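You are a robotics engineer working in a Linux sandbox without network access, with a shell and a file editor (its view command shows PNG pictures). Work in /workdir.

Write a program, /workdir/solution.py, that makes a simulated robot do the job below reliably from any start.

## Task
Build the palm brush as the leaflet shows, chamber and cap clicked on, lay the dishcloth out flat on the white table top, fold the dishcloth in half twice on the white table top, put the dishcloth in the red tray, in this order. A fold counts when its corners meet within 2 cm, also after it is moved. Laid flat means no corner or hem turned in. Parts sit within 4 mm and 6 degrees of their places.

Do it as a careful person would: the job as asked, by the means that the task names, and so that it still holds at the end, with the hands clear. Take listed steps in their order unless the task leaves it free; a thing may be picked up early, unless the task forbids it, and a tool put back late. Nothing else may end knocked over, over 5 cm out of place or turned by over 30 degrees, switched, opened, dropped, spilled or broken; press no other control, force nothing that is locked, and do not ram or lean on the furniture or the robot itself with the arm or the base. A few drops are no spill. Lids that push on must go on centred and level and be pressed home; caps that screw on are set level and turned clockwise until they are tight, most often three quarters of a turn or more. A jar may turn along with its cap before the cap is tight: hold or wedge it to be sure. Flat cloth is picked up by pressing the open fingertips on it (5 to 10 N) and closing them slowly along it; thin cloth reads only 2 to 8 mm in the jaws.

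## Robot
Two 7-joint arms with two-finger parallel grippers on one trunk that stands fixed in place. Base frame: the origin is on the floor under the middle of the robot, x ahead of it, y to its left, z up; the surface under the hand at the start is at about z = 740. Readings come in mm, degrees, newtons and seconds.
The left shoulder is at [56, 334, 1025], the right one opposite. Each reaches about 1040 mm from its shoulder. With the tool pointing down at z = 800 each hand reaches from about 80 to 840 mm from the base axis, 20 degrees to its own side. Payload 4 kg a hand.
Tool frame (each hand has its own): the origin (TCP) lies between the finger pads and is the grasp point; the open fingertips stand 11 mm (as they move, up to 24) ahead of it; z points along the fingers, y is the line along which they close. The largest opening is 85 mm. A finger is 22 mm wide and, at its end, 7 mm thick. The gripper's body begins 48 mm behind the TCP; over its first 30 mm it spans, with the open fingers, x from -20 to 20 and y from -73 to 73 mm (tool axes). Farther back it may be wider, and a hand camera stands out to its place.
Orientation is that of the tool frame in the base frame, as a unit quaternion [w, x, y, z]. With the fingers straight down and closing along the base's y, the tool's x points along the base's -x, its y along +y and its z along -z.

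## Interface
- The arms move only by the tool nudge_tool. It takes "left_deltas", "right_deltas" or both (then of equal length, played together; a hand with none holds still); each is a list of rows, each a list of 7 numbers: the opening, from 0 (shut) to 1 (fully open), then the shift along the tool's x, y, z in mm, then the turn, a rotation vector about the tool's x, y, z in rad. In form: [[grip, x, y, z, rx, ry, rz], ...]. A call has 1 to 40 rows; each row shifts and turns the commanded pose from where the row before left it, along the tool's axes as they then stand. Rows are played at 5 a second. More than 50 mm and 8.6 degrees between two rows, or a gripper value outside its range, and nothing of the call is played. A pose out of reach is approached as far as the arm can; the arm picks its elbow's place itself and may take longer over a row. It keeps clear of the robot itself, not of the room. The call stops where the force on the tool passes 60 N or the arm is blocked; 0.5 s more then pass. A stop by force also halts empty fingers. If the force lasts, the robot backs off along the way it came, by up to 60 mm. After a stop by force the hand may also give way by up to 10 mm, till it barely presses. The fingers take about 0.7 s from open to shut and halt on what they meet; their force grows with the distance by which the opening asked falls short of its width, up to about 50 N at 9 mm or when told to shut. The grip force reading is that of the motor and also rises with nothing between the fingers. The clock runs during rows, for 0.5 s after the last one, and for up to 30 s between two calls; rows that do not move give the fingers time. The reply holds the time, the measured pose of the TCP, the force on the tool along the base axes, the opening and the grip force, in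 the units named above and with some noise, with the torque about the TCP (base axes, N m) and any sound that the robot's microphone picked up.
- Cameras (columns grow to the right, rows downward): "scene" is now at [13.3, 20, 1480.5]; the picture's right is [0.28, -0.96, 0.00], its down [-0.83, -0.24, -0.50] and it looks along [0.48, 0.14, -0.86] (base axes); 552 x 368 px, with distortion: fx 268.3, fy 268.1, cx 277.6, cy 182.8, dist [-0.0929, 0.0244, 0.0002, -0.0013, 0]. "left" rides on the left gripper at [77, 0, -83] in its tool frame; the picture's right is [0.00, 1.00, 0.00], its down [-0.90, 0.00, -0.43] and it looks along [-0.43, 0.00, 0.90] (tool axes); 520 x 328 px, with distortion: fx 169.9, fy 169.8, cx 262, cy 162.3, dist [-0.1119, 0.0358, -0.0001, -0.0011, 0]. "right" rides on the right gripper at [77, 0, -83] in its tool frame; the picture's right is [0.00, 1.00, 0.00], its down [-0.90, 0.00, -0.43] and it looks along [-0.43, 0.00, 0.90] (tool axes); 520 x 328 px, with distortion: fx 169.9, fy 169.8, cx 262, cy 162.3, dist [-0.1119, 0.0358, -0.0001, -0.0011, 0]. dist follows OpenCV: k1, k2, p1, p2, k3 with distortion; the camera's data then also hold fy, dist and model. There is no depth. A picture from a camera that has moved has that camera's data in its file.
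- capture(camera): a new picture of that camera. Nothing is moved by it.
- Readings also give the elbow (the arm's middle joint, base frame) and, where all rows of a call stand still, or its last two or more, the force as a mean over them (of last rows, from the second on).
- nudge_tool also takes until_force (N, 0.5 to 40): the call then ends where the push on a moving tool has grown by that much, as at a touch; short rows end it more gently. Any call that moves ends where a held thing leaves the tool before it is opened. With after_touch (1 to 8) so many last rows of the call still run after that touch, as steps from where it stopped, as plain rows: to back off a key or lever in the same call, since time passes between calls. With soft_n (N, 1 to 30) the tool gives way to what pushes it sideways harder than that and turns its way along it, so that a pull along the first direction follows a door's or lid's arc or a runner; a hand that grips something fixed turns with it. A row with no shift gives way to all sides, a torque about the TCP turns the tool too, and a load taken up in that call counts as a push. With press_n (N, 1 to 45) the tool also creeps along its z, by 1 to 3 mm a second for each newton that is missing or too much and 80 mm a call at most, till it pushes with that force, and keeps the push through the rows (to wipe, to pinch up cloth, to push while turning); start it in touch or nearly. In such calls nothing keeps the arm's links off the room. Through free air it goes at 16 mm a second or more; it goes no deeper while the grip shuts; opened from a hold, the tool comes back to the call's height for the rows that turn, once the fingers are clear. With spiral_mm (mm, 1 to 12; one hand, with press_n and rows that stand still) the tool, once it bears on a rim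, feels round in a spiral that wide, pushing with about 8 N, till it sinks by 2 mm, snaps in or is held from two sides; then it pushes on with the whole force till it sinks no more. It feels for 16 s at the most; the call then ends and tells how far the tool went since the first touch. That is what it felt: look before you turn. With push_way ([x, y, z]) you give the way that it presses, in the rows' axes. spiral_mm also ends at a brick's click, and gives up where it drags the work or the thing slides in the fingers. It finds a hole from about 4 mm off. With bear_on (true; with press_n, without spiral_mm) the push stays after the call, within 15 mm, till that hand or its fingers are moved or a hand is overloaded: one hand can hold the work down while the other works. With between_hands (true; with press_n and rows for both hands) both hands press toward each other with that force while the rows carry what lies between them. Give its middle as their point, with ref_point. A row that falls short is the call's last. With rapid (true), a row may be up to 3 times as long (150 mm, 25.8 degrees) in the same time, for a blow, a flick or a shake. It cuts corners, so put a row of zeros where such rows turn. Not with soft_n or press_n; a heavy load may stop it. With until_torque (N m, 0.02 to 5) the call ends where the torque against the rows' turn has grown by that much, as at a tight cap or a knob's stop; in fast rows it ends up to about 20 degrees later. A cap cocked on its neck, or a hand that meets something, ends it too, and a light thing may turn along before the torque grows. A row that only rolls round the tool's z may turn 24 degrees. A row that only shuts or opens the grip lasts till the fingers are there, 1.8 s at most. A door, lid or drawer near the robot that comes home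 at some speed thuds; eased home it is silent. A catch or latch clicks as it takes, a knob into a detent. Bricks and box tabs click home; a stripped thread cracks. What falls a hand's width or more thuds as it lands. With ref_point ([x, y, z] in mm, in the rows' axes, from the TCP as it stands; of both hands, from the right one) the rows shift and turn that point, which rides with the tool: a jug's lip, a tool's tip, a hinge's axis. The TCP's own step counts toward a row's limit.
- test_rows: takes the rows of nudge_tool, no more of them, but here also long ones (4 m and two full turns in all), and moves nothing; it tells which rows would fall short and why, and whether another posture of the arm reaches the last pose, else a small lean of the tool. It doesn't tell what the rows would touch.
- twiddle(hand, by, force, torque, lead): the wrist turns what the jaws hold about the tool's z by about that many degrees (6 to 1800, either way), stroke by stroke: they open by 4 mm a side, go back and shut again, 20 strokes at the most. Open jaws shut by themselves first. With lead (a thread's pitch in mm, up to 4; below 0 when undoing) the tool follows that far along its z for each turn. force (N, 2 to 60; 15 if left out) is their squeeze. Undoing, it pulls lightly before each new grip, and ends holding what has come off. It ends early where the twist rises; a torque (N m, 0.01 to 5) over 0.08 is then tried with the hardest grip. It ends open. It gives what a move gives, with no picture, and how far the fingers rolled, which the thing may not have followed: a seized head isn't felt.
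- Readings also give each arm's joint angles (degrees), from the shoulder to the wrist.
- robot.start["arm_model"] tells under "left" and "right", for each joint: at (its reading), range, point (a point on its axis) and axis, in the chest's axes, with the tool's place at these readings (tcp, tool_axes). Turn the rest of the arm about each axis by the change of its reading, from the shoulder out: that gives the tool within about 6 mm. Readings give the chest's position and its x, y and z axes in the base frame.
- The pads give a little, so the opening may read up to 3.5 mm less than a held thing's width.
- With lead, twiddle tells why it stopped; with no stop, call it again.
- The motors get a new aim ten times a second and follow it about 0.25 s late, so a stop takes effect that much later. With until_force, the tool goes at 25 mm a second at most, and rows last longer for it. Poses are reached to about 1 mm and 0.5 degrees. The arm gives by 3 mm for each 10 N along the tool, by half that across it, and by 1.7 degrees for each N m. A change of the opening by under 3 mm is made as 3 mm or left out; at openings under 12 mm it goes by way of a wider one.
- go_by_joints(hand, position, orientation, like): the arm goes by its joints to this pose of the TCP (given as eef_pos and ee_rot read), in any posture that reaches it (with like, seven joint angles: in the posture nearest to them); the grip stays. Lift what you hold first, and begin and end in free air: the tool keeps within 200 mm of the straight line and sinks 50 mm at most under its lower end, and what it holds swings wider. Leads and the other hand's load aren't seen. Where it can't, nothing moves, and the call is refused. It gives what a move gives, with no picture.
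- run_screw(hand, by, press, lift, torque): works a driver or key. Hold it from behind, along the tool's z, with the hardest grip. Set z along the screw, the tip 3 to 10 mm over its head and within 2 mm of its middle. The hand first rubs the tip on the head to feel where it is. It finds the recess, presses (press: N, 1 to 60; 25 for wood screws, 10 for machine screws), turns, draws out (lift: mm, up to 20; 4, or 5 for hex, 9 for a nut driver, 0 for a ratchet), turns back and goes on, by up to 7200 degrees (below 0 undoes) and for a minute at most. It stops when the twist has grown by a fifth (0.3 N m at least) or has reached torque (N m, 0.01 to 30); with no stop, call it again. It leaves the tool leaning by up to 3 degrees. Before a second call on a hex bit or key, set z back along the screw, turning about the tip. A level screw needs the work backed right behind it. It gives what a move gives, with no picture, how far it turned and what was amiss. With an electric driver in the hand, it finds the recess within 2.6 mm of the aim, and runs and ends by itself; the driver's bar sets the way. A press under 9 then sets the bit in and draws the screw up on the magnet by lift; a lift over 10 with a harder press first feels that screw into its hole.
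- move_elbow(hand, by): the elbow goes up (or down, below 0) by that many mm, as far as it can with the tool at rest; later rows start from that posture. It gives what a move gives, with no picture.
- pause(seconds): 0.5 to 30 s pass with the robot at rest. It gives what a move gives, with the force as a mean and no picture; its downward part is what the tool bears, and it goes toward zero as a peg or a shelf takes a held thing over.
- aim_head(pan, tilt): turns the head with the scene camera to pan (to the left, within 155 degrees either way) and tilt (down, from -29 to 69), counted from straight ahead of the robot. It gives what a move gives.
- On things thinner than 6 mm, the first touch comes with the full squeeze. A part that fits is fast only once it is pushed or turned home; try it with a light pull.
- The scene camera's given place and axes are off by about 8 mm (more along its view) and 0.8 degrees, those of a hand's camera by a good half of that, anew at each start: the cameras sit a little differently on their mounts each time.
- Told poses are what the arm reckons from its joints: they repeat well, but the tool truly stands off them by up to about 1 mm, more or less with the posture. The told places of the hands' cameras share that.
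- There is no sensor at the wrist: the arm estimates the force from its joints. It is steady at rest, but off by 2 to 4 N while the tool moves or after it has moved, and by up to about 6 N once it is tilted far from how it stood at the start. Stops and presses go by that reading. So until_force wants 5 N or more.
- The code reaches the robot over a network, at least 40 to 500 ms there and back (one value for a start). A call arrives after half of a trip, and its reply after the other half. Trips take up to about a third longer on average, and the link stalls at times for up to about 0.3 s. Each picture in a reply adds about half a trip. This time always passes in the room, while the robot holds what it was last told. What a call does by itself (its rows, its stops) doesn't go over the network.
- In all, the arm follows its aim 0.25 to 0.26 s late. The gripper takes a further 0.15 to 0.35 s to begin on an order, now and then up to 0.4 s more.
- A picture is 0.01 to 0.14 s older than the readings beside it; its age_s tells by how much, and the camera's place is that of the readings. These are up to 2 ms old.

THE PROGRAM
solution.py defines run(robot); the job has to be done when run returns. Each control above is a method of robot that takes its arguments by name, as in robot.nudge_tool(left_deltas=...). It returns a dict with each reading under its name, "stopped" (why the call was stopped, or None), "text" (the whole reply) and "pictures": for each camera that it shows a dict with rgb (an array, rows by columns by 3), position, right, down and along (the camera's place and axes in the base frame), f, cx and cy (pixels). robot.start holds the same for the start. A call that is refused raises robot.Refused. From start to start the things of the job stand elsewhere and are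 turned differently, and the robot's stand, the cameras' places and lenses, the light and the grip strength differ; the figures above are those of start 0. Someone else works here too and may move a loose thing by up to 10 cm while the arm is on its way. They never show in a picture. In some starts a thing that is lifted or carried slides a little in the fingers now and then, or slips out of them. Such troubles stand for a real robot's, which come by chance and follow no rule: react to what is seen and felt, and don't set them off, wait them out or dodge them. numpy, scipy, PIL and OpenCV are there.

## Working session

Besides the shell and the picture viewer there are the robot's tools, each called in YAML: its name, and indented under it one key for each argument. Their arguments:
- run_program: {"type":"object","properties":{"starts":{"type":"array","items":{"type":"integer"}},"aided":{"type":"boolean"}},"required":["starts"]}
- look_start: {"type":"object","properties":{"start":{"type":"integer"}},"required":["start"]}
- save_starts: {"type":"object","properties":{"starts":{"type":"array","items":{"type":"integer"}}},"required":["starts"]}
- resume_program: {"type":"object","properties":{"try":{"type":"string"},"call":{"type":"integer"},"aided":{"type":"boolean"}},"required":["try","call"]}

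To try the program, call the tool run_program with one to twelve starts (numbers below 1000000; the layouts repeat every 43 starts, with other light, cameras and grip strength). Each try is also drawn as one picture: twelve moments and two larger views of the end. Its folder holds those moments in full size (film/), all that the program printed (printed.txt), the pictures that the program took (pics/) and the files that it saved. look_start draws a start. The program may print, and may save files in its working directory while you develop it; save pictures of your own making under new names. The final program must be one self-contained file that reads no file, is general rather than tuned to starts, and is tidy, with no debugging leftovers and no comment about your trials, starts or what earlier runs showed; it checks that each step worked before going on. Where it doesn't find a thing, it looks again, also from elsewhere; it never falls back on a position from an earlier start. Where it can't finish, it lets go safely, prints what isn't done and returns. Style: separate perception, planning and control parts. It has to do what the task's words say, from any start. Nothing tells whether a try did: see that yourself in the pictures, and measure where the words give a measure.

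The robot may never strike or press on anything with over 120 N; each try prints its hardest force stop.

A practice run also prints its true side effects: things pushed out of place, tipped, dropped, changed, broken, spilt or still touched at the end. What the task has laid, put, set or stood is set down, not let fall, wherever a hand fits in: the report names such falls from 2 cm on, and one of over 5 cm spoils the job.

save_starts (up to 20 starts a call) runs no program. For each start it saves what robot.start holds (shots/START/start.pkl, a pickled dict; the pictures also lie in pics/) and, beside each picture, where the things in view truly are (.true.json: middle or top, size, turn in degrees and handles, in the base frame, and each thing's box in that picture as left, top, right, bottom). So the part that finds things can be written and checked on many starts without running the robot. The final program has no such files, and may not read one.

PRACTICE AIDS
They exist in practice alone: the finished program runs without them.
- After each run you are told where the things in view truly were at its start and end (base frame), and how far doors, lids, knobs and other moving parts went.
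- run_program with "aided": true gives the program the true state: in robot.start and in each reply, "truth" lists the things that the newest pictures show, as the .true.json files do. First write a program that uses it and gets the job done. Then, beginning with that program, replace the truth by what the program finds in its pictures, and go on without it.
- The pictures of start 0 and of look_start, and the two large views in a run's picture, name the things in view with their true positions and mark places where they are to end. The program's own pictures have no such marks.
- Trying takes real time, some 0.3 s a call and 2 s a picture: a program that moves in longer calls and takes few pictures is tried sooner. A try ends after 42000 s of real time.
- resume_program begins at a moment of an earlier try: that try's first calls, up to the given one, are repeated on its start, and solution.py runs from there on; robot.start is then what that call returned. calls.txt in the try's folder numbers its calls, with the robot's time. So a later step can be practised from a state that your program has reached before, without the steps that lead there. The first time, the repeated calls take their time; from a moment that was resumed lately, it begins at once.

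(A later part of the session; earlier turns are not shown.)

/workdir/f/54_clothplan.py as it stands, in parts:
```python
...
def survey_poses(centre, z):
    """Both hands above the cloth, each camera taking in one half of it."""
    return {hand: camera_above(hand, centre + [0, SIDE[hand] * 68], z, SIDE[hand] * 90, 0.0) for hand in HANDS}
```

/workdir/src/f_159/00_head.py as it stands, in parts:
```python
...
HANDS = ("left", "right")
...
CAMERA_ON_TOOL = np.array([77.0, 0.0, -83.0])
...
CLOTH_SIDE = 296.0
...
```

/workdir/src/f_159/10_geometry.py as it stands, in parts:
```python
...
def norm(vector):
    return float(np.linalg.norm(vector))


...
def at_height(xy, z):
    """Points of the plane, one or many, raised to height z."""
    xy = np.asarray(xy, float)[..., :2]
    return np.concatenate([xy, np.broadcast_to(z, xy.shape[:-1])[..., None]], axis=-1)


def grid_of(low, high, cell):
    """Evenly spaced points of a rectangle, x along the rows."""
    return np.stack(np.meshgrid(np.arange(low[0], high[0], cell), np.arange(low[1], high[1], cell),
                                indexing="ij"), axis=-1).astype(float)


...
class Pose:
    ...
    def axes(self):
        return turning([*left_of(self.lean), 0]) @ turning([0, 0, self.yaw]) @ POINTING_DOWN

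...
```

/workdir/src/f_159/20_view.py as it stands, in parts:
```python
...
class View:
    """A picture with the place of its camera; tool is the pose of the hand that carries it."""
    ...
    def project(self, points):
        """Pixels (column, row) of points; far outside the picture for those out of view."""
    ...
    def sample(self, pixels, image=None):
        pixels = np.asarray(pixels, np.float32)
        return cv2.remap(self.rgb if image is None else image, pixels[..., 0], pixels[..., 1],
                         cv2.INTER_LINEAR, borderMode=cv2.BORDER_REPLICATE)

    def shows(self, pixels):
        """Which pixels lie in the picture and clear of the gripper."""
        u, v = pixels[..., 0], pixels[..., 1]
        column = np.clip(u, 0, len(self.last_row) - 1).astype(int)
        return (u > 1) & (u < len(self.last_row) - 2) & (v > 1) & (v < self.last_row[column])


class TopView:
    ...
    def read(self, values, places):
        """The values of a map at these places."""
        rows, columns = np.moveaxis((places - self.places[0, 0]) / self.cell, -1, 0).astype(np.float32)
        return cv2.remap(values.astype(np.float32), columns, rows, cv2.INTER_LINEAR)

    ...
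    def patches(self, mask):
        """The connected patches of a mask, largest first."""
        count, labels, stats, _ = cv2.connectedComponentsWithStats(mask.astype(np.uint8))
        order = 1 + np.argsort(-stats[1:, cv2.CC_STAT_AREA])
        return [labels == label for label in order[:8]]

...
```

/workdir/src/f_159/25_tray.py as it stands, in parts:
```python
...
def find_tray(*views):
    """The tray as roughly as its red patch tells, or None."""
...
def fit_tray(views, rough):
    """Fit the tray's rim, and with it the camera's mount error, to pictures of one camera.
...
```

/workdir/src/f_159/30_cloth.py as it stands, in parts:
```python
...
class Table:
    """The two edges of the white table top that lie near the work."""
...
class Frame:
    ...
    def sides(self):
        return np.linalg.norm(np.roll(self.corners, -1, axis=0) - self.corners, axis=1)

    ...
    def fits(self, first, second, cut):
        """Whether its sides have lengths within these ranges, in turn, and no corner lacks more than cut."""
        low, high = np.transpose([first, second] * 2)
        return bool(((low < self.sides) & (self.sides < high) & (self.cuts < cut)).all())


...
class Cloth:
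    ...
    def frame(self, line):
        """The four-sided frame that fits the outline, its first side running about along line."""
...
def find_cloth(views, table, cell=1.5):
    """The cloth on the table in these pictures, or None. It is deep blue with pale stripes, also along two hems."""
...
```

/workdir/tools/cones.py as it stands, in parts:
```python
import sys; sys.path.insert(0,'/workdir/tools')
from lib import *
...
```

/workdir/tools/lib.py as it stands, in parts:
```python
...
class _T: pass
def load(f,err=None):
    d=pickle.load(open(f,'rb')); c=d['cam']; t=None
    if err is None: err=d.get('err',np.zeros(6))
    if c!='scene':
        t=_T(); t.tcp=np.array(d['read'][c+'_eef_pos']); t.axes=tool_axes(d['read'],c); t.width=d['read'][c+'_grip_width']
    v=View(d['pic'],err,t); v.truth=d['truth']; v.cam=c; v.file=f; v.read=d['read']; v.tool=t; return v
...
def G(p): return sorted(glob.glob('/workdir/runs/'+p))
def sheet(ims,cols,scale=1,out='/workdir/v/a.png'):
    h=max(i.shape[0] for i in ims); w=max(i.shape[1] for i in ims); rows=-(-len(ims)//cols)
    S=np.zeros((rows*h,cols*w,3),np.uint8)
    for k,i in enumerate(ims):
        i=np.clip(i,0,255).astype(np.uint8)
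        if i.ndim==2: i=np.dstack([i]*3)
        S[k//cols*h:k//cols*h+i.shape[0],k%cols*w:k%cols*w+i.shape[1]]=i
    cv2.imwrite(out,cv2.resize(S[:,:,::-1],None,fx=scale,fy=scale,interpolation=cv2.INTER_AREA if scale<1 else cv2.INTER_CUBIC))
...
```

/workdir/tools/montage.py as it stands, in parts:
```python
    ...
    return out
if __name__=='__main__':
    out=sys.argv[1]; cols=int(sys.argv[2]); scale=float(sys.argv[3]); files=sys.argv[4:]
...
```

```bash
cd /workdir; cat tools/lib.py; cat tools/judge.py; head -20 runs/159_start1009/calls.txt; ls runs/159_start1009/pics | head -20
```

```text
import glob,pickle,sys,numpy as np,cv2,math
exec('\n'.join(open(f).read() for f in sorted(glob.glob('/workdir/f/*.py'))))
class _T: pass
def load(f,err=None):
    d=pickle.load(open(f,'rb')); c=d['cam']; t=None
    if err is None: err=d.get('err',np.zeros(6))
    if c!='scene':
        t=_T(); t.tcp=np.array(d['read'][c+'_eef_pos']); t.axes=tool_axes(d['read'],c); t.width=d['read'][c+'_grip_width']
    v=View(d['pic'],err,t); v.truth=d['truth']; v.cam=c; v.file=f; v.read=d['read']; v.tool=t; return v
np.set_printoptions(precision=2,suppress=True,linewidth=150)
def G(p): return sorted(glob.glob('/workdir/runs/'+p))
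def sheet(ims,cols,scale=1,out='/workdir/v/a.png'):
    h=max(i.shape[0] for i in ims); w=max(i.shape[1] for i in ims); rows=-(-len(ims)//cols)
    S=np.zeros((rows*h,cols*w,3),np.uint8)
    for k,i in enumerate(ims):
        i=np.clip(i,0,255).astype(np.uint8)
        if i.ndim==2: i=np.dstack([i]*3)
        S[k//cols*h:k//cols*h+i.shape[0],k%cols*w:k%cols*w+i.shape[1]]=i
    cv2.imwrite(out,cv2.resize(S[:,:,::-1],None,fx=scale,fy=scale,interpolation=cv2.INTER_AREA if scale<1 else cv2.INTER_CUBIC))
def crop(v,P,r,z=3):
    u=v.project(np.array(P,float)); im=cv2.getRectSubPix(v.rgb,(2*r,2*r),(float(u[0]),float(u[1]))); return cv2.resize(im,None,fx=z,fy=z,interpolation=cv2.INTER_CUBIC)
def surveys(d):
    """pairs of consecutive left/right views with the cloth, of a run folder"""
    out=[]
    for f in sorted(glob.glob(d+'/v*_left.pkl')):
        n=int(f[-12:-9]); g=f[:-12]+'%03d_right.pkl'%(n+1)
        import os
        if os.path.exists(g): out.append((f,g))
    return out
def cloth_picture(pair,r=200,cell=1.25,draw=None,c=None):
    vs=[load(f) for f in pair]; t=vs[1].truth['dishcloth']; c=np.array(t['centre'][:2]) if c is None else c
    g=grid_of(c-r,c+r,cell)[::-1,::-1]; acc=0; ws=0
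    for v in vs:
        px=v.project(at_height(g,741.)); w=v.shows(px)*np.exp(-np.linalg.norm(g-v.position[:2],axis=-1)/15)+1e-30
        acc=acc+v.sample(px)*w[...,None]; ws=ws+w
    im=np.ascontiguousarray(np.clip(acc/ws[...,None],0,255).astype(np.uint8))
    P=lambda p:(int(round((c[1]+r-p[1])/cell-1)),int(round((c[0]+r-p[0])/cell-1)))
    for k,p in enumerate(t['own_corners']):
        cv2.circle(im,P(p),2,(255,0,0),-1); cv2.putText(im,str(k),(P(p)[0]+4,P(p)[1]),0,.4,(255,0,0))
    cv2.putText(im,pair[0].split('/')[-2]+' '+pair[0][-13:-9]+' %.2f'%t['lies_open'],(3,12),0,.4,(0,0,0))
    if draw: draw(im,P,vs)
    return im
def outline_draw(im,P,vs):
    c=find_cloth(vs,Table(215,-640))
    if c is None: return
    for p in c.outline[::4]: cv2.circle(im,P(p),0,(255,255,0),-1)
    for k in c.extremes():
        cv2.line(im,P(k.place),P(k.place+k.outward*(5+25*k.quality)),(0,255,0),1)
    for m,w,(a,b) in corner_pairs(c)[:1]: cv2.line(im,P(a.place),P(b.place),(255,0,255),1)
def frame_draw(im,P,vs):
    c=find_cloth(vs,Table(215,-640))
    if c is None: return
    for p in c.outline[::5]: cv2.circle(im,P(p),0,(255,255,0),-1)
    for k in c.frame(90).corners: cv2.circle(im,P(k),1,(0,255,0),-1)
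def pair(d,n): return (f'/workdir/runs/{d}/v{n-1:03d}_left.pkl',f'/workdir/runs/{d}/v{n:03d}_right.pkl')
import sys,glob,re
for f in sorted(glob.glob(f'/workdir/runs/{sys.argv[1]}_start*/printed.txt')):
    L=[l.strip() for l in open(f) if l.strip() and 'is in place' not in l]
    print(f.split('/')[3],' | '.join(x[:110] for x in L))
1 5.0 s nudge_tool
2 6.6 s aim_head
3 6.9 s capture
4 12.2 s nudge_tool
5 12.5 s capture
6 16.3 s nudge_tool
7 16.6 s capture
8 20.4 s nudge_tool
9 20.8 s capture
10 24.5 s nudge_tool
11 24.8 s capture
12 30.1 s nudge_tool
13 30.4 s capture
14 30.8 s capture
15 36.3 s nudge_tool
16 36.6 s capture
17 40.4 s nudge_tool
18 40.7 s capture
19 44.5 s nudge_tool
20 44.9 s capture
000_left.json
000_left.png
000_right.json
000_right.png
000_scene.json
000_scene.png
004_scene.json
004_scene.png
007_left.json
007_left.png
009_left.json
009_left.png
012_left.json
012_left.png
014_left.json
014_left.png
017_scene.json
017_scene.png
018_scene.json
018_scene.png
```

```bash
cd /workdir; cat runs/159_start1009/pics/007_left.json; ls runs/159_start1009/pics | grep png | tr '\n' ' '; sed -n '/^def find_cloth/,/^def /p' f/30_cloth.py
```

```text
{"position": [310.5, 33.5, 1083.2], "right": [0.0016, 1.0, 0.0046], "down": [0.9041, -0.0034, 0.4274], "along": [0.4274, 0.0035, -0.9041], "f": 169.9, "cx": 262.0, "cy": 162.3, "fy": 169.8, "dist": [-0.1119, 0.0358, -0.0001, -0.0011, 0], "model": "radial", "age_s": 0.049}000_left.png 000_right.png 000_scene.png 004_scene.png 007_left.png 009_left.png 012_left.png 014_left.png 017_scene.png 018_scene.png 021_right.png 023_right.png 026_right.png 028_right.png 031_scene.png 032_scene.png 034_left.png 045_left.png 054_left.png 057_scene.png 060_right.png 071_right.png 080_right.png 083_scene.png 085_left.png 096_left.png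 113_right.png 115_scene.png 117_left.png 129_scene.png 131_left.png 141_left.png 159_right.png 161_right.png 174_right.png 176_scene.png 178_left.png 179_right.png 181_scene.png 191_left.png 192_right.png 199_left.png 200_right.png 219_left.png 220_right.png 233_left.png 234_right.png 241_left.png 242_right.png 245_left.png 246_right.png 260_left.png 261_right.png 267_left.png 268_right.png 275_left.png 276_right.png 279_left.png 280_right.png 286_right.png 300_left.png 301_right.png 307_left.png 308_right.png 315_left.png 316_right.png 323_left.png 324_right.png 327_left.png 328_right.png 335_left.png 336_right.png 346_left.png 347_right.png 356_left.png 357_right.png 360_right.png def find_cloth(views, table, cell=1.5):
    """The cloth on the table in these pictures, or None. It is deep blue with pale stripes, also along two hems."""
    tops = [TopView(view, TABLE_Z + 1, (table.front + 2, table.right - 20), (880, 360), cell) for view in views]
    top, seen = tops[0], np.any([top.seen for top in tops], axis=0)
    blue = np.min([np.where(top.seen, blueness(top), 9) for top in tops], axis=0) * seen
    for patch in top.patches(top.shape(cv2.MORPH_CLOSE, blue > 0.45, 20))[:1]:
        if patch.sum() * cell ** 2 < 3000:
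            break
        near = top.shape(cv2.MORPH_DILATE, patch, 26)
        around = (top.shape(cv2.MORPH_DILATE, patch, 60) & ~near & seen & (np.abs(blue) < 0.13)).astype(np.float32)
        bare = cv2.GaussianBlur(blue * around, (0, 0), 20 / cell) / (cv2.GaussianBlur(around, (0, 0), 20 / cell) + 1e-4)
        pale = top.shape(cv2.MORPH_OPEN, near & (cv2.GaussianBlur(blue, (0, 0), 0.8) - bare > 0.1), 4)
        hems = top.shape(cv2.MORPH_OPEN, top.shape(cv2.MORPH_CLOSE, pale, 30) & ~patch, 6)
        patch = top.shape(cv2.MORPH_CLOSE, patch | hems, 22)
        return Cloth(top.outline(patch), not (top.shape(cv2.MORPH_DILATE, patch, 8) & ~seen).any(),
                     lambda places: top.read(np.where(seen, blue, np.nan), places))
    return None
```

```bash
cd /workdir; cat > tools/stages.py <<'P'
import sys,json,os; sys.path.insert(0,'/workdir/tools')
from lib import *
CAM=np.array([[0,1,0],[-0.9041,0,-0.4274],[-0.4274,0,0.9041]]).T
def lv(f,err=np.zeros(6),width=85):
    p=json.load(open(f[:-4]+'.json')); p['rgb']=cv2.imread(f)[:,:,::-1]
    t=_T(); A=np.array([p['right'],p['down'],p['along']]).T; t.axes=A@CAM.T; t.tcp=np.array(p['position'])-t.axes@CAMERA_ON_TOOL; t.width=width
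    v=View(p,err,t); v.tool=t; return v
def pic(vs,c,r,cell):
    g=grid_of(c-r,c+r,cell)[::-1,::-1]; acc=0; ws=0
    for v in vs:
        px=v.project(at_height(g,742.)); w=v.shows(px)*np.exp(-np.linalg.norm(g-v.position[:2],axis=-1)/15)+1e-30
        acc=acc+v.sample(px)*w[...,None]; ws=ws+w
    return np.ascontiguousarray(np.clip(acc/ws[...,None],0,255).astype(np.uint8))
W=survey_poses(np.array([400,-300.]),872)['left'].width
def stages(d):
    err={}
    for h in HANDS:
        vs=[lv(f) for f in sorted(glob.glob(d+f'/pics/*_{h}.png'))[1:5]]
        err[h]=fit_tray(vs,find_tray(*vs))[1]
    got={}
    for f in sorted(glob.glob(d+'/pics/*_left.png'),key=lambda f:int(os.path.basename(f).split('_')[0]))[5:]:
        n=int(os.path.basename(f).split('_')[0]); g=d+'/pics/%03d_right.png'%(n+1)
        if not os.path.exists(g) or not os.path.exists(f[:-4]+'.json') or not os.path.exists(g[:-4]+'.json'): continue
        vs=[lv(f,err['left'],W),lv(g,err['right'],W)]
        if min(v.tool.tcp[2] for v in vs)<860: continue
        c=find_cloth(vs,Table(205,-640))
        if c is None or not c.whole: continue
        fr=c.frame(90); a=c.area/CLOTH_SIDE**2
        k='flat' if a>0.9 else 'half' if fr.fits((132,165),(235,315),25) and 'flat' in got else 'quarter' if fr.fits((118,180),(100,180),30) and 'half' in got else None
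        if k=='flat': got={}
        if k and (k=='flat' or k not in got): got[k]=(n,vs,c,fr)
        if k=='quarter': got['last']=(n,vs,c,fr)
    return got
if __name__=='__main__':
    ims=[]
    ds=G(sys.argv[1]+'_start*'); ds=ds[int(sys.argv[2]):int(sys.argv[3])] if len(sys.argv)>2 else ds
    for d in ds:
        got=stages(d); s=d.split('/')[-1]
        for k,r in (('flat',175),('half',175),('quarter',100),('last',100)):
            if k not in got: ims.append(np.zeros((10,10,3))); continue
            n,vs,c,fr=got[k]; im=pic(vs,c.centre,r,r/140); cv2.putText(im,f'{s} {n} {k}',(3,12),0,.4,(0,0,0)); ims.append(im)
            if k=='flat': print(s,k,fr.sides.round(),fr.cuts.round(),round(c.area/CLOTH_SIDE**2,2))
    sheet(ims,4,out=sys.argv[4] if len(sys.argv)>4 else '/workdir/v/a.png')
P
python tools/stages.py 159 0 5 v/a.png & python tools/stages.py 159 5 10 v/b.png; wait
```

```text
Traceback (most recent call last):
Traceback (most recent call last):
  File "/workdir/tools/stages.py", line 38, in <module>
    got=stages(d); s=d.split('/')[-1]
  File "/workdir/tools/stages.py", line 18, in stages
    vs=[lv(f) for f in sorted(glob.glob(d+f'/pics/*_{h}.png'))[1:5]]
        ~~^^^
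  File "/workdir/tools/stages.py", line 6, in lv
    t=_T(); A=np.array([p['right'],p['down'],p['along']]).T; t.axes=A@CAM.T; t.tcp=np.array(p['position'])-t.axes@CAMERA_ON_TOOL; t.width=width
      ^^
NameError: name '_T' is not defined
  File "/workdir/tools/stages.py", line 38, in <module>
    got=stages(d); s=d.split('/')[-1]
  File "/workdir/tools/stages.py", line 18, in stages
    vs=[lv(f) for f in sorted(glob.glob(d+f'/pics/*_{h}.png'))[1:5]]
        ~~^^^
  File "/workdir/tools/stages.py", line 6, in lv
    t=_T(); A=np.array([p['right'],p['down'],p['along']]).T; t.axes=A@CAM.T; t.tcp=np.array(p['position'])-t.axes@CAMERA_ON_TOOL; t.width=width
      ^^
NameError: name '_T' is not defined
```

```bash
cd /workdir; sed -i 's/^from lib import \*/from lib import *\nfrom lib import _T/' tools/stages.py
python tools/stages.py 159 0 5 v/a.png & python tools/stages.py 159 5 10 v/b.png; wait
```

```text
159_start1005 flat [297. 294. 296. 293.] [ 1.  0. 10.  1.] 0.99
159_start1006 flat [297. 298. 292. 294.] [ 2.  4. 11.  3.] 0.98
159_start1007 flat [297. 293. 289. 294.] [0. 4. 8. 3.] 0.96
159_start1008 flat [301. 292. 290. 294.] [1. 5. 6. 2.] 0.98
159_start1009 flat [298. 295. 292. 294.] [3. 2. 7. 2.] 0.98
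159_start1000 flat [299. 295. 294. 291.] [1. 3. 8. 1.] 0.99
159_start1001 flat [299. 295. 293. 296.] [4. 1. 7. 2.] 0.99
159_start1002 flat [298. 296. 293. 296.] [2. 4. 7. 1.] 0.99
159_start1003 flat [294. 291. 296. 294.] [ 1.  2. 11.  1.] 0.98
159_start1004 flat [294. 295. 297. 291.] [1. 2. 9. 1.] 0.98
```

View /workdir/v/a.png

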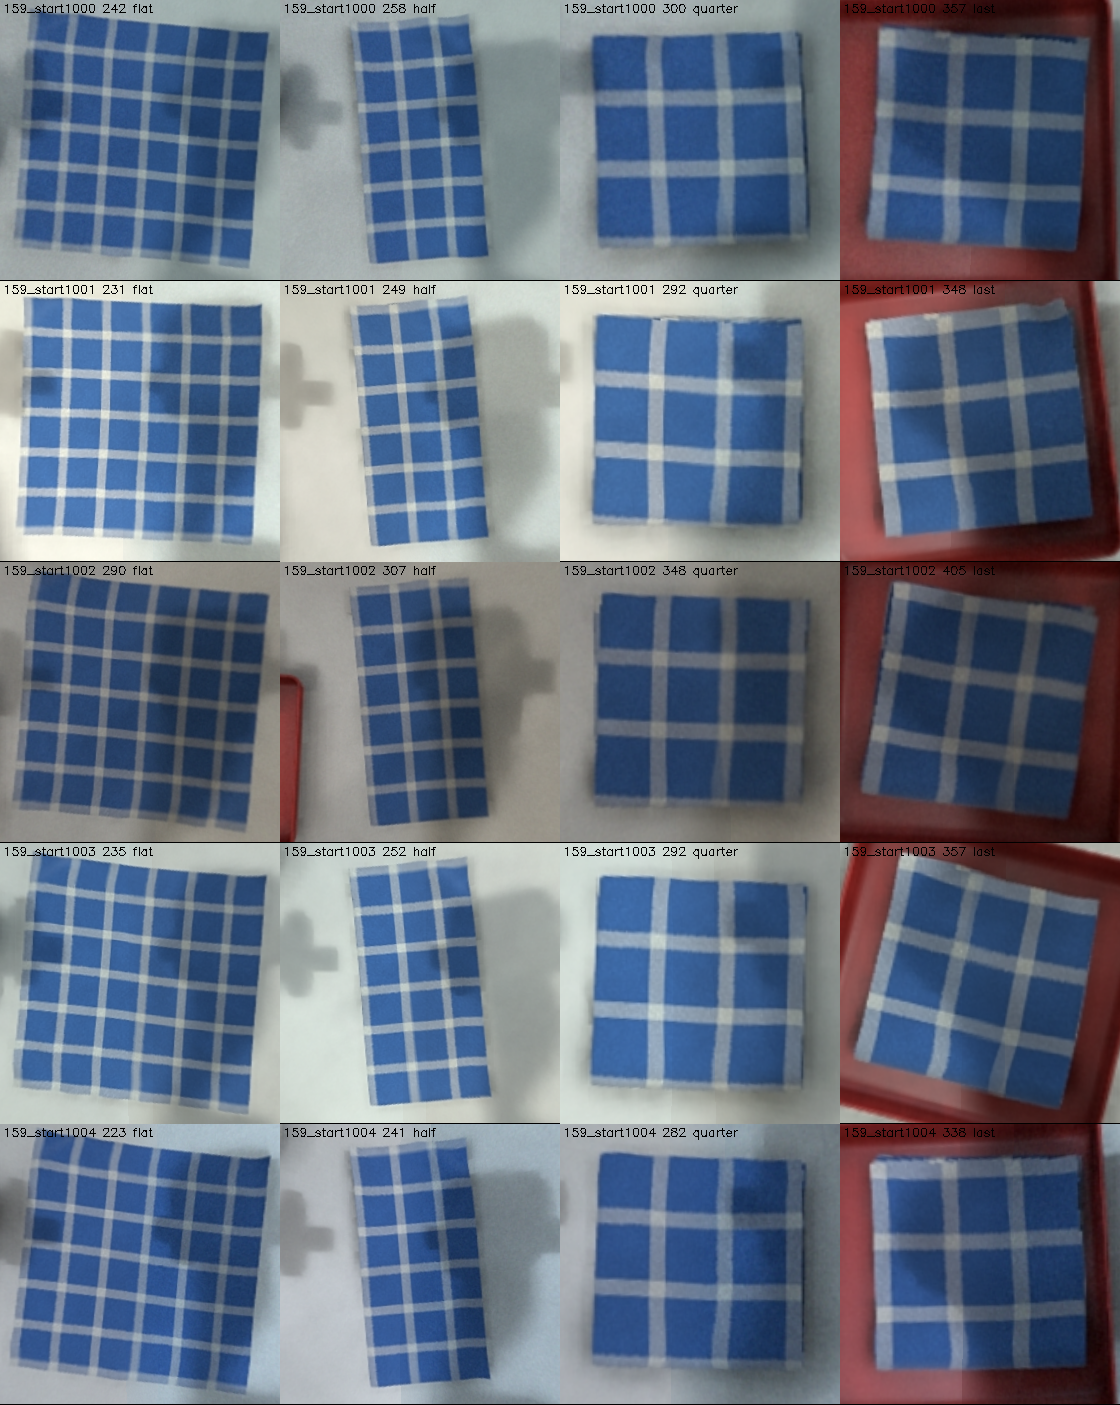

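View /workdir/v/b.png

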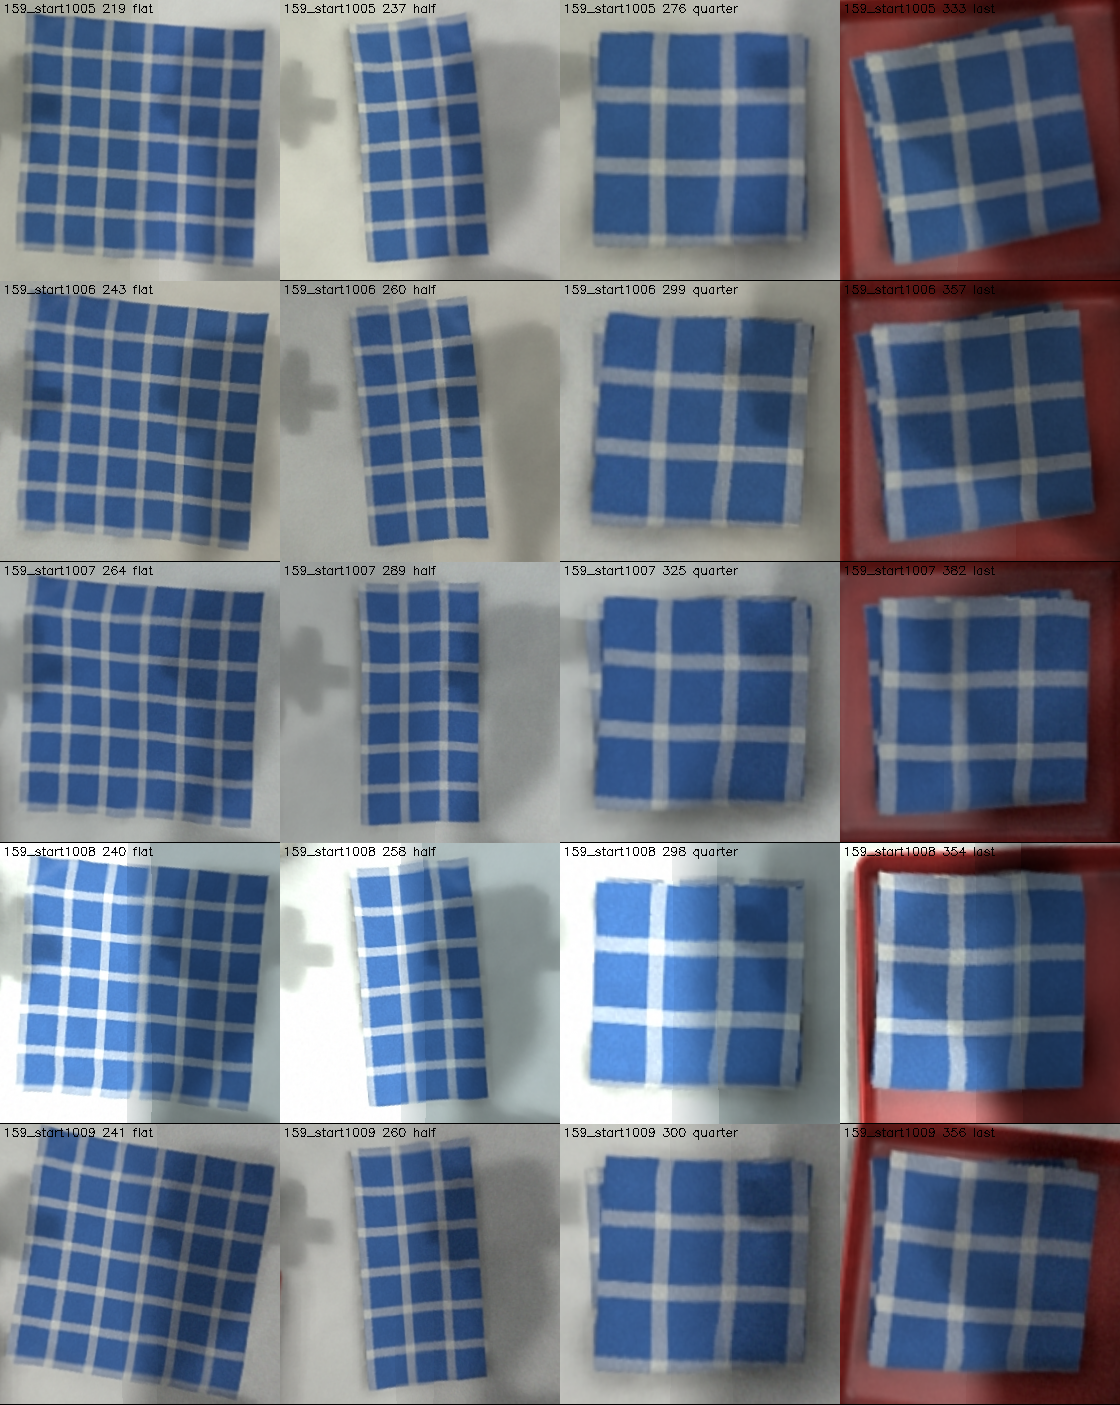

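```bash
cd /workdir; sed -i '/^TRAY_FLOOR_Z/d' f/00_head.py; sed -i 's/count, labels, stats, _ = cv2.connectedComponentsWithStats/_, labels, stats, _ = cv2.connectedComponentsWithStats/' f/20_view.py; grep -n TRAY_FLOOR_Z -r f d tools; ./mk; python - <<'P'
import ast,re,collections
s=open('solution.py').read(); t=ast.parse(s)
loads=collections.Counter()
for n in ast.walk(t):
    if isinstance(n,ast.Name) and isinstance(n.ctx,ast.Load): loads[n.id]+=1
    if isinstance(n,ast.Attribute) and isinstance(n.ctx,ast.Load): loads[n.attr]+=1
    if isinstance(n,ast.keyword): pass
for n in ast.walk(t):
    if isinstance(n,(ast.FunctionDef,ast.ClassDef)) and not loads[n.name] and not n.name.startswith('__'): print('unused def',n.name)
    if isinstance(n,ast.Attribute) and isinstance(n.ctx,ast.Store) and not loads[n.attr]: print('unused attr',n.attr)
    if isinstance(n,ast.Name) and isinstance(n.ctx,ast.Store) and not loads[n.id] and n.id!='_': print('unused name',n.id,n.lineno)
    if isinstance(n,(ast.Import,ast.ImportFrom)):
        for a in n.names:
            if not loads[a.asname or a.name]: print('unused import',a.name)
    if isinstance(n,ast.FunctionDef):
        L={m.id for m in ast.walk(n) if isinstance(m,ast.Name) and isinstance(m.ctx,ast.Load)}
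        S={m.id for m in ast.walk(n) if isinstance(m,ast.Name) and isinstance(m.ctx,ast.Store)}|{a.arg for a in n.args.args}
        for x in S-L-{'_','self'}: print('unused local',n.name,x)
print(max(map(len,s.split('\n'))), re.findall(r'truth|open\(|pickle|TODO|imwrite|start \d|run \d',s))
P
diff solution.py runs/159_start1009/solution.py
```

```text
120 []
33a34
> TRAY_FLOOR_Z = TABLE_Z + 4
281c282
<         _, labels, stats, _ = cv2.connectedComponentsWithStats(mask.astype(np.uint8))
---
>         count, labels, stats, _ = cv2.connectedComponentsWithStats(mask.astype(np.uint8))
```

```bash
cd /workdir; cat f/72_brush.py f/62_fingers.py
```

```text
class BrushBuilder:
    """Stacks the parts in the dish: grid, head, chamber, cap."""

    def __init__(self, arms, lookout):
        self.arms, self.lookout = arms, lookout
        self.columns = np.zeros((0, 3))
        self.place = None  # of the brush
        self.dish = None  # its place when it was last seen open from above
        self.source = None  # where the present part stood on the table
        self.lifted = None  # the part that was last taken up
        self.dropped = None  # the part that last slipped out of the fingers
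        self.inverted = False  # whether it would not click since, and so may be upside down
        self.held = None  # the hand that holds a part, and the pose at which it took it

    def build(self):
        for below, part in zip((DISH, DISH, HEAD, CHAMBER), BRUSH[1:]):
            persist(f"fit the {part.name}", lambda: self.fit(part, below), 8, self.let_go)
            report(f"The {part.name} is in place.")
        self.check()

    def check(self):
        """Whether the brush stands in the middle of its dish, after setting it right if need be."""
        try:
            persist("check the brush", self.centre, 4, self.let_go)
        except Trouble:
            report("Not made sure: that the brush stands in the middle of its dish.")
            return False
        return True

    def fit(self, part, below):
        if self.lifted is part and self.salvage(part):
            return
        self.source = self.survey(part, below)
        if self.lifted is part and self.stand_up(part):
            raise Trouble(f"the {part.name} had fallen over")
        target = at_height(self.place, TABLE_Z + max(part.seat_height, 24))
        hand, take, put = plan_transfer(part, self.source, target, self.columns)
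        self.arms.park([OTHER[hand]])
        centre = self.measure(hand, part, self.source, take.yaw, take.width)
        self.pick(hand, part, take.shifted(at_height(centre - self.source[:2], 0.0)))
        self.lifted, snaps = part, self.arms.snaps
        self.arms.rise([hand], 40)
        self.set_down(hand, part, below, put.shifted(-at_height(self.place, 0.0)))
        if part.clicks and self.arms.snaps == snaps:
            hand = self.push_home(part)
        try:
            self.place = self.measure(hand, part, self.seat(part), self.arms.pose(hand).yaw, FULL_OPEN)
        except Trouble:
            if not part.clicks:  # a click is proof enough
                raise

    def seat(self, part):
        return at_height(self.place, TABLE_Z + part.seat_height)

    def survey(self, part, below):
        """Find the brush, the next part and whatever is in the way; return the part's place."""
        self.place = self.lookout.locate(below, TABLE_Z + below.seat_height)
        source = self.lookout.locate(part, TABLE_Z, avoid=[self.place])
        view = self.lookout.overview()
        known = [(self.place, DISH.diameter / 2, DISH.height),
                 (self.place, below.diameter / 2, below.seat_height + below.height)]
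        for other in BRUSH[BRUSH.index(part) + 1:]:
            place = find_part(view, other, avoid=[self.place, source])
            known += [] if place is None else [(place, other.diameter / 2, other.height)]
        self.columns = away_from(find_clutter(view), source, part.diameter / 2 + 22)
        for place, radius, height in known:
            self.columns = away_from(self.columns, place, radius + 15)
        self.columns = np.vstack([self.columns] + [columns_of(place, radius, TABLE_Z + height)
                                                   for place, radius, height in known])
        return at_height(source, TABLE_Z)

    def look_down(self, hand, part, place, yaw, width, hanging=0.0):
        """A picture from straight above a part whose underside is at this place."""
        tip_z = max(place[2] + part.height + 15, TABLE_Z + 65) + hanging
        pose = plan_view(hand, place[:2], tip_z, yaw, width, Obstacles(self.columns, place[:2]))
        self.arms.fly({hand: pose}, over=max(tip_z, self.columns[:, 2].max() + 15 + hanging))
        return self.arms.look(hand)

    def measure(self, hand, part, place, yaw, width, hanging=0.0):
        """The exact centre of a part whose underside is at about this place."""
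        for _ in range(3):
            view = self.look_down(hand, part, place, yaw, width, hanging)
            rough = find_part(view, part, (place[:2] - 25, place[:2] + 25), place[2])
            centre = fit_circle(view, part, place[:2] if rough is None else rough, place[2])
            if centre is not None and norm(centre - view.position[:2]) < 14:
                return centre
            if centre is None and (rough is None or norm(rough - place[:2]) < 14):
                break
            place = at_height(rough if centre is None else centre, place[2])
        raise Trouble(f"the {part.name} is not where it was seen")

    def pick(self, hand, part, take):
        arms = self.arms
        arms.fly({hand: take.raised(38)}, over=arms.pose(hand).tip[2])
        arms.move({hand: take}, step=5.0, within=2.5, until_force=12)
        arms.settle({hand: take})
        self.held = hand, take.spread(part.diameter)
        arms.move({hand: self.held[1].opened(part.diameter - 9)})
        arms.set_width([hand], part.diameter - 9)
        if abs(arms.width(hand) - part.diameter + 0.6) > 2.5:
            raise Trouble(f"the fingers missed the {part.name}")

    def set_down(self, hand, part, below, offset):
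        """Set the held part on the one below; offset is the pose for that, less the brush's place."""
        arms, width = self.arms, part.diameter - 9
        self.place = self.measure(hand, below, self.seat(below), offset.yaw, width, hanging=part.grip_height)
        if below is DISH:
            self.dish = self.place
        if not arms.holds(hand):
            raise Trouble(f"the {part.name} slipped out of the fingers")
        put = offset.shifted(at_height(self.place, 0.0)).spread(part.diameter).opened(width)
        arms.fly({hand: put.raised(30)}, over=put.tip[2] + 30)
        arms.settle({hand: put.raised(19 if part is CAP else 15)})
        arms.press_down(hand, 7, 12)
        short = arms.pose(hand).tcp[2] - put.tcp[2]
        if short > 5.5:
            arms.rise([hand], 25)
            raise Trouble(f"the {part.name} {'did not go in' if arms.holds(hand) else 'slipped onto the brush'}")
        arms.set_width([hand], part.diameter + 10)
        self.held = None
        arms.rise([hand], 35)

    def push_home(self, part):
        """Push on the part's top with the fingertips until it clicks; return the hand that did it."""
        arms = self.arms
        top = self.seat(part) + [0, 0, part.height]
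        hand, push = plan_push(top, 26.0 if part is CHAMBER else 6.0, self.columns)
        if norm(arms.pose(hand).tip - top) > 100:
            arms.park()
        snaps = arms.snaps
        for aside in (0, 5, -5):
            pose = push.shifted(at_height(toward(push.yaw) * aside, 0.0))
            arms.fly({hand: pose.raised(20)}, over=top[2] + 15)
            arms.settle({hand: pose.raised(6)})
            arms.push_until_snap(hand)
            arms.rise([hand], 20)
            if arms.snaps > snaps:
                return hand
        self.inverted = self.dropped is part
        raise Trouble(f"the {part.name} did not click")

    def centre(self):
        """Pushing can drag the brush sideways in its dish: slide it back to the middle."""
        arms, seat = self.arms, self.seat(CHAMBER)
        hand, take, _ = plan_transfer(CHAMBER, seat, seat, self.columns)
        if norm(arms.pose(hand).tip - seat) > 220:
            arms.park()
        pose = plan_view(hand, self.place, BRUSH_TOP_Z + 70, take.yaw, FULL_OPEN, Obstacles(self.columns, self.place))
        arms.fly({hand: pose}, BRUSH_TOP_Z + 20)
        view = arms.look(hand)
        brush, dish = (fit_circle(view, part, self.place, TABLE_Z + part.seat_height) for part in (CHAMBER, DISH))
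        if dish is None and brush is not None and norm(brush - self.dish) < 7:
            dish = self.dish  # in the shade its white rim hardly shows beside the chamber
        if brush is None or dish is None:
            self.place = self.lookout.locate(CAP, TABLE_Z + CAP.seat_height)
            raise Trouble("the brush is not where it was seen")
        self.place = dish
        if norm(dish - brush) > 1.8:
            self.pick(hand, CHAMBER, take.shifted(at_height(brush - seat[:2], 0.0)))
            arms.settle({hand: arms.pose(hand).shifted(at_height(dish - brush, 1.0))})
            self.held = None
            arms.set_width([hand], take.width)
            arms.rise([hand], 50)
            raise Trouble(f"the brush stood {norm(dish - brush):.1f} mm off the middle")

    # Recovering

    def salvage(self, part):
        """Deal with a part that may have been left on the brush; return whether it now sits in its place."""
        hand, seat = nearer_hand(self.place), self.seat(part)
        self.arms.park()
        view = self.look_down(hand, part, seat, parked(hand).yaw, FULL_OPEN, hanging=20.0)
        rough = find_part(view, part, (self.place - 25, self.place + 25), seat[2])
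        if rough is None:
            return False
        if part is GRID:
            self.tamp()
            return True
        centre = fit_circle(view, part, rough, seat[2])
        self.take_off(part, at_height((rough + self.place) / 2 if centre is None else centre, seat[2] + 2))
        return False

    def tamp(self):
        """No finger fits in beside the grid, so press on it all round until it lies on the dish's floor."""
        arms = self.arms
        hand, push = plan_push(self.seat(GRID) + [0, 0, GRID.height], 0.0, self.columns)
        for angle in (0, 120, 240, 60, 180, 300):
            pose = push.shifted(at_height(toward(angle) * 13, 0.0))
            arms.fly({hand: pose.raised(32)}, over=arms.pose(hand).tip[2])
            arms.press_down(hand, 15, 16)
            short = arms.pose(hand).tip[2] - pose.tip[2]
            arms.move({hand: pose.raised(40)}, step=15.0)
            if short < 3:
                return
        raise Trouble("the drain grid sits askew in the dish")

    def take_off(self, part, place):
        """Lift a part off the brush and stand it where it came from."""
        hand, take, put = plan_transfer(part, place, self.source, self.columns)
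        self.arms.park([OTHER[hand]])
        self.arms.fly({hand: take.raised(60)})
        self.pick(hand, part, take)
        self.held = hand, put.spread(part.diameter)
        self.arms.rise([hand], 45)
        self.let_go()

    def stand_up(self, part):
        """If the part has fallen over, pass it from hand to hand to stand it on an end; return whether it had."""
        hand = nearer_hand(self.source)
        view = self.look_down(hand, part, self.source + [0, 0, 50], parked(hand).yaw, FULL_OPEN)
        fallen, self.inverted = find_fallen(view, part, self.source[:2], self.inverted), False
        if fallen:
            on_table, meeting = plan_righting(part, fallen, self.columns)
            giver, taker = on_table
            self.arms.park([taker])
            self.pick(giver, part, on_table[giver])
            self.hand_over(meeting)
            self.held = taker, on_table[taker].spread(part.diameter)
            self.arms.park([giver])
            self.let_go()
        return fallen is not None

    def hand_over(self, meeting):
        arms, (giver, taker) = self.arms, meeting

        def way_apart(hand):
            """This hand backs off, then both stand upright."""
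            poses = {each: pose.opened(meeting[taker if each == hand else giver].width)
                     for each, pose in meeting.items()}
            return [{**poses, hand: poses[hand].shifted(-70 * poses[hand].axes[:, 2])},
                    {each: Pose.at_tip(pose.tip + [0, SIDE[each] * 130, 0], pose.yaw, width=pose.width)
                     for each, pose in poses.items()}]
        facing, upright = way_apart(taker)
        arms.fly(upright)
        arms.travel(facing)
        arms.settle(meeting, step=10.0)
        arms.set_width([taker], meeting[giver].width)
        arms.set_width([giver], meeting[taker].width)
        arms.move(*way_apart(giver), step=20.0, turn=8.0)

    def let_go(self):
        """Put a part that is still held back where it was taken, and open the hand."""
        if self.held:
            (hand, take), self.held = self.held, None
            if self.arms.holds(hand):
                self.arms.fly({hand: take.raised(20).opened(self.arms.asked_width[hand])},
                              over=self.arms.pose(hand).tip[2])
                self.arms.press_down(hand, 7, 12)
            else:
                self.dropped = self.lifted
            self.arms.set_width([hand], min(take.width + 16, FULL_OPEN))
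            self.arms.rise([hand], 40)
class ClothHands:
    """What the fingers can do with cloth."""

    def __init__(self, arms):
        self.arms = arms

    def shut(self, hands):
        """Shut the fingers, anew where they stalled with little force."""
        arms = self.arms
        arms.set_width(hands, 0)
        for _ in range(2):
            weak = [hand for hand in hands if arms.squeeze(hand) < 25]
            if weak:
                arms.move({hand: arms.pose(hand).opened(arms.width(hand) + 3.2) for hand in weak})
                arms.set_width(weak, 0)

    def pinch(self, poses, force):
        """Press the open fingertips on the cloth and draw them together along it."""
        arms, width = self.arms, max(pose.width for pose in poses.values())
        arms.move(poses, step=12.0, within=25.0)
        arms.press(poses, force, [width] * 4 + [*np.arange(width - 7, 8.2, -7), 5])
        self.shut(list(poses))

    def take_by_faces(self, folded, thickness):
        """From beside the overhang, put a finger under each of its corners and close on them.

        Returns whether both hands got this thickness of cloth; if not, they let go again.
        """
        (above, beside, under), closing = folded.entering(), folded.hold().closing()
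        self.arms.move(beside, step=15.0)
        self.arms.move(under, step=8.0)
        self.arms.move(*closing)
        self.shut(HANDS)
        if min(map(self.arms.width, HANDS)) >= thickness:
            return True
        self.arms.move(*closing[::-1], under, beside, above, step=12.0)
        return False

    def put_down(self, hold, way):
        """Let go of the end that was held by its faces, and take the hands away."""
        opened, *away = hold.leaving(way)
        self.arms.move(hold.poses(*way[0][2:], 12), opened)
        self.arms.set_width(HANDS, 24)
        self.arms.move(*away, step=8.0)
        self.arms.travel(hold.poses(200, 135, way[-1][-1], 24, 50))
        self.arms.park()

    def holding(self):
        return [hand for hand in HANDS if self.arms.asked_width[hand] == 0 and self.arms.width(hand) >= ONE_PLY]

    def check(self):
        if len(self.holding()) < 2:
            raise Trouble("a hand holds too little of the cloth")

    def tension(self, line):
        return float((self.arms.force("right") - self.arms.force("left"))[:2] @ toward(line)) / 2

    def stretch(self, lay):
        """Part the hands until the cloth between them is taut; return the lay with that span."""
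        slack = self.tension(lay.hold.line)
        while lay.hold.span < WIDE_HOLD.span:
            span = min(lay.hold.span + (8 if lay.hold.span > 225 else 14), WIDE_HOLD.span)
            wider = replace(lay, hold=replace(lay.hold, span=span))
            self.arms.move(*wider.stops(lay.stroke.down[:1]), within=20.0)
            if self.tension(lay.hold.line) - slack > 3.5:
                self.arms.move(*lay.stops(lay.stroke.down[:1]))
                break
            lay = wider
        return lay

    def carry(self, hold, lay):
        """Lift the cloth and bring it to the start of the lay."""
        way = lay.way_from(hold)
        self.arms.move(way[0], step=20.0)
        self.check()
        self.arms.move(*way[1:], step=25.0)
        self.check()

    def lay_down(self, lay):
        self.arms.move(*lay.stops(lay.stroke.down[1:]), step=15.0)

    def leave(self, lay):
        self.arms.set_width(HANDS, lay.stroke.opening)
        self.arms.move(*lay.stops(lay.stroke.away, lay.stroke.opening), step=12.0)

    def stroke_out(self, outward, length, pull=0.0):
        """Open the fingers on the table: the outer ones draw the corners flat, the inner ones follow by only pull."""
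        widths = [0, 0, 0, *np.linspace(8, length, 10)]
        self.arms.press(outward, 7, widths, {hand: way * (length / 2 + pull) for hand, way in outward.items()})
        self.arms.rise(outward, 40)

    def unpinch(self, outward):
        self.stroke_out(outward, CORNER_BITE + CORNER_FLAP - 2)

    def trail(self, hand, poses):
        """Lift the cloth with one hand, lay it down along these poses and let go."""
        arms = self.arms
        with suppress(Trouble):
            arms.rise([hand], poses[1].tip[2] - arms.pose(hand).tip[2])
        if arms.wound(hand):
            arms.unwind(hand, poses[0])
        arms.move(*({hand: pose} for pose in poses), step=20.0)
        self.unpinch({hand: unit(poses[-1].tip[:2] - poses[0].tip[:2])})

    def smooth(self, poses, outward, stroke):
        self.arms.fly({hand: pose.raised(40) for hand, pose in poses.items()}, over=865)
        self.arms.move(poses, step=12.0, within=25.0)
        self.arms.press(poses, 8, [0] * 3)
        self.stroke_out({hand: outward[hand] for hand in poses}, stroke.length, stroke.pull)

    def drag(self, way):
        """Press on the cloth at the first stop and slide it along the table through the others."""
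        arms = self.arms
        arms.fly({hand: reaching(hand, pose.tip_at(TABLE_Z + 75)) for hand, pose in way[0].items()}, over=865)
        arms.move(way[0], step=12.0, within=40.0)
        arms.press_along(way, 9)
        arms.rise(way[0], 80)
```

```bash
cd /workdir; cp -r f src/f_160
```

```text
(no output)
```

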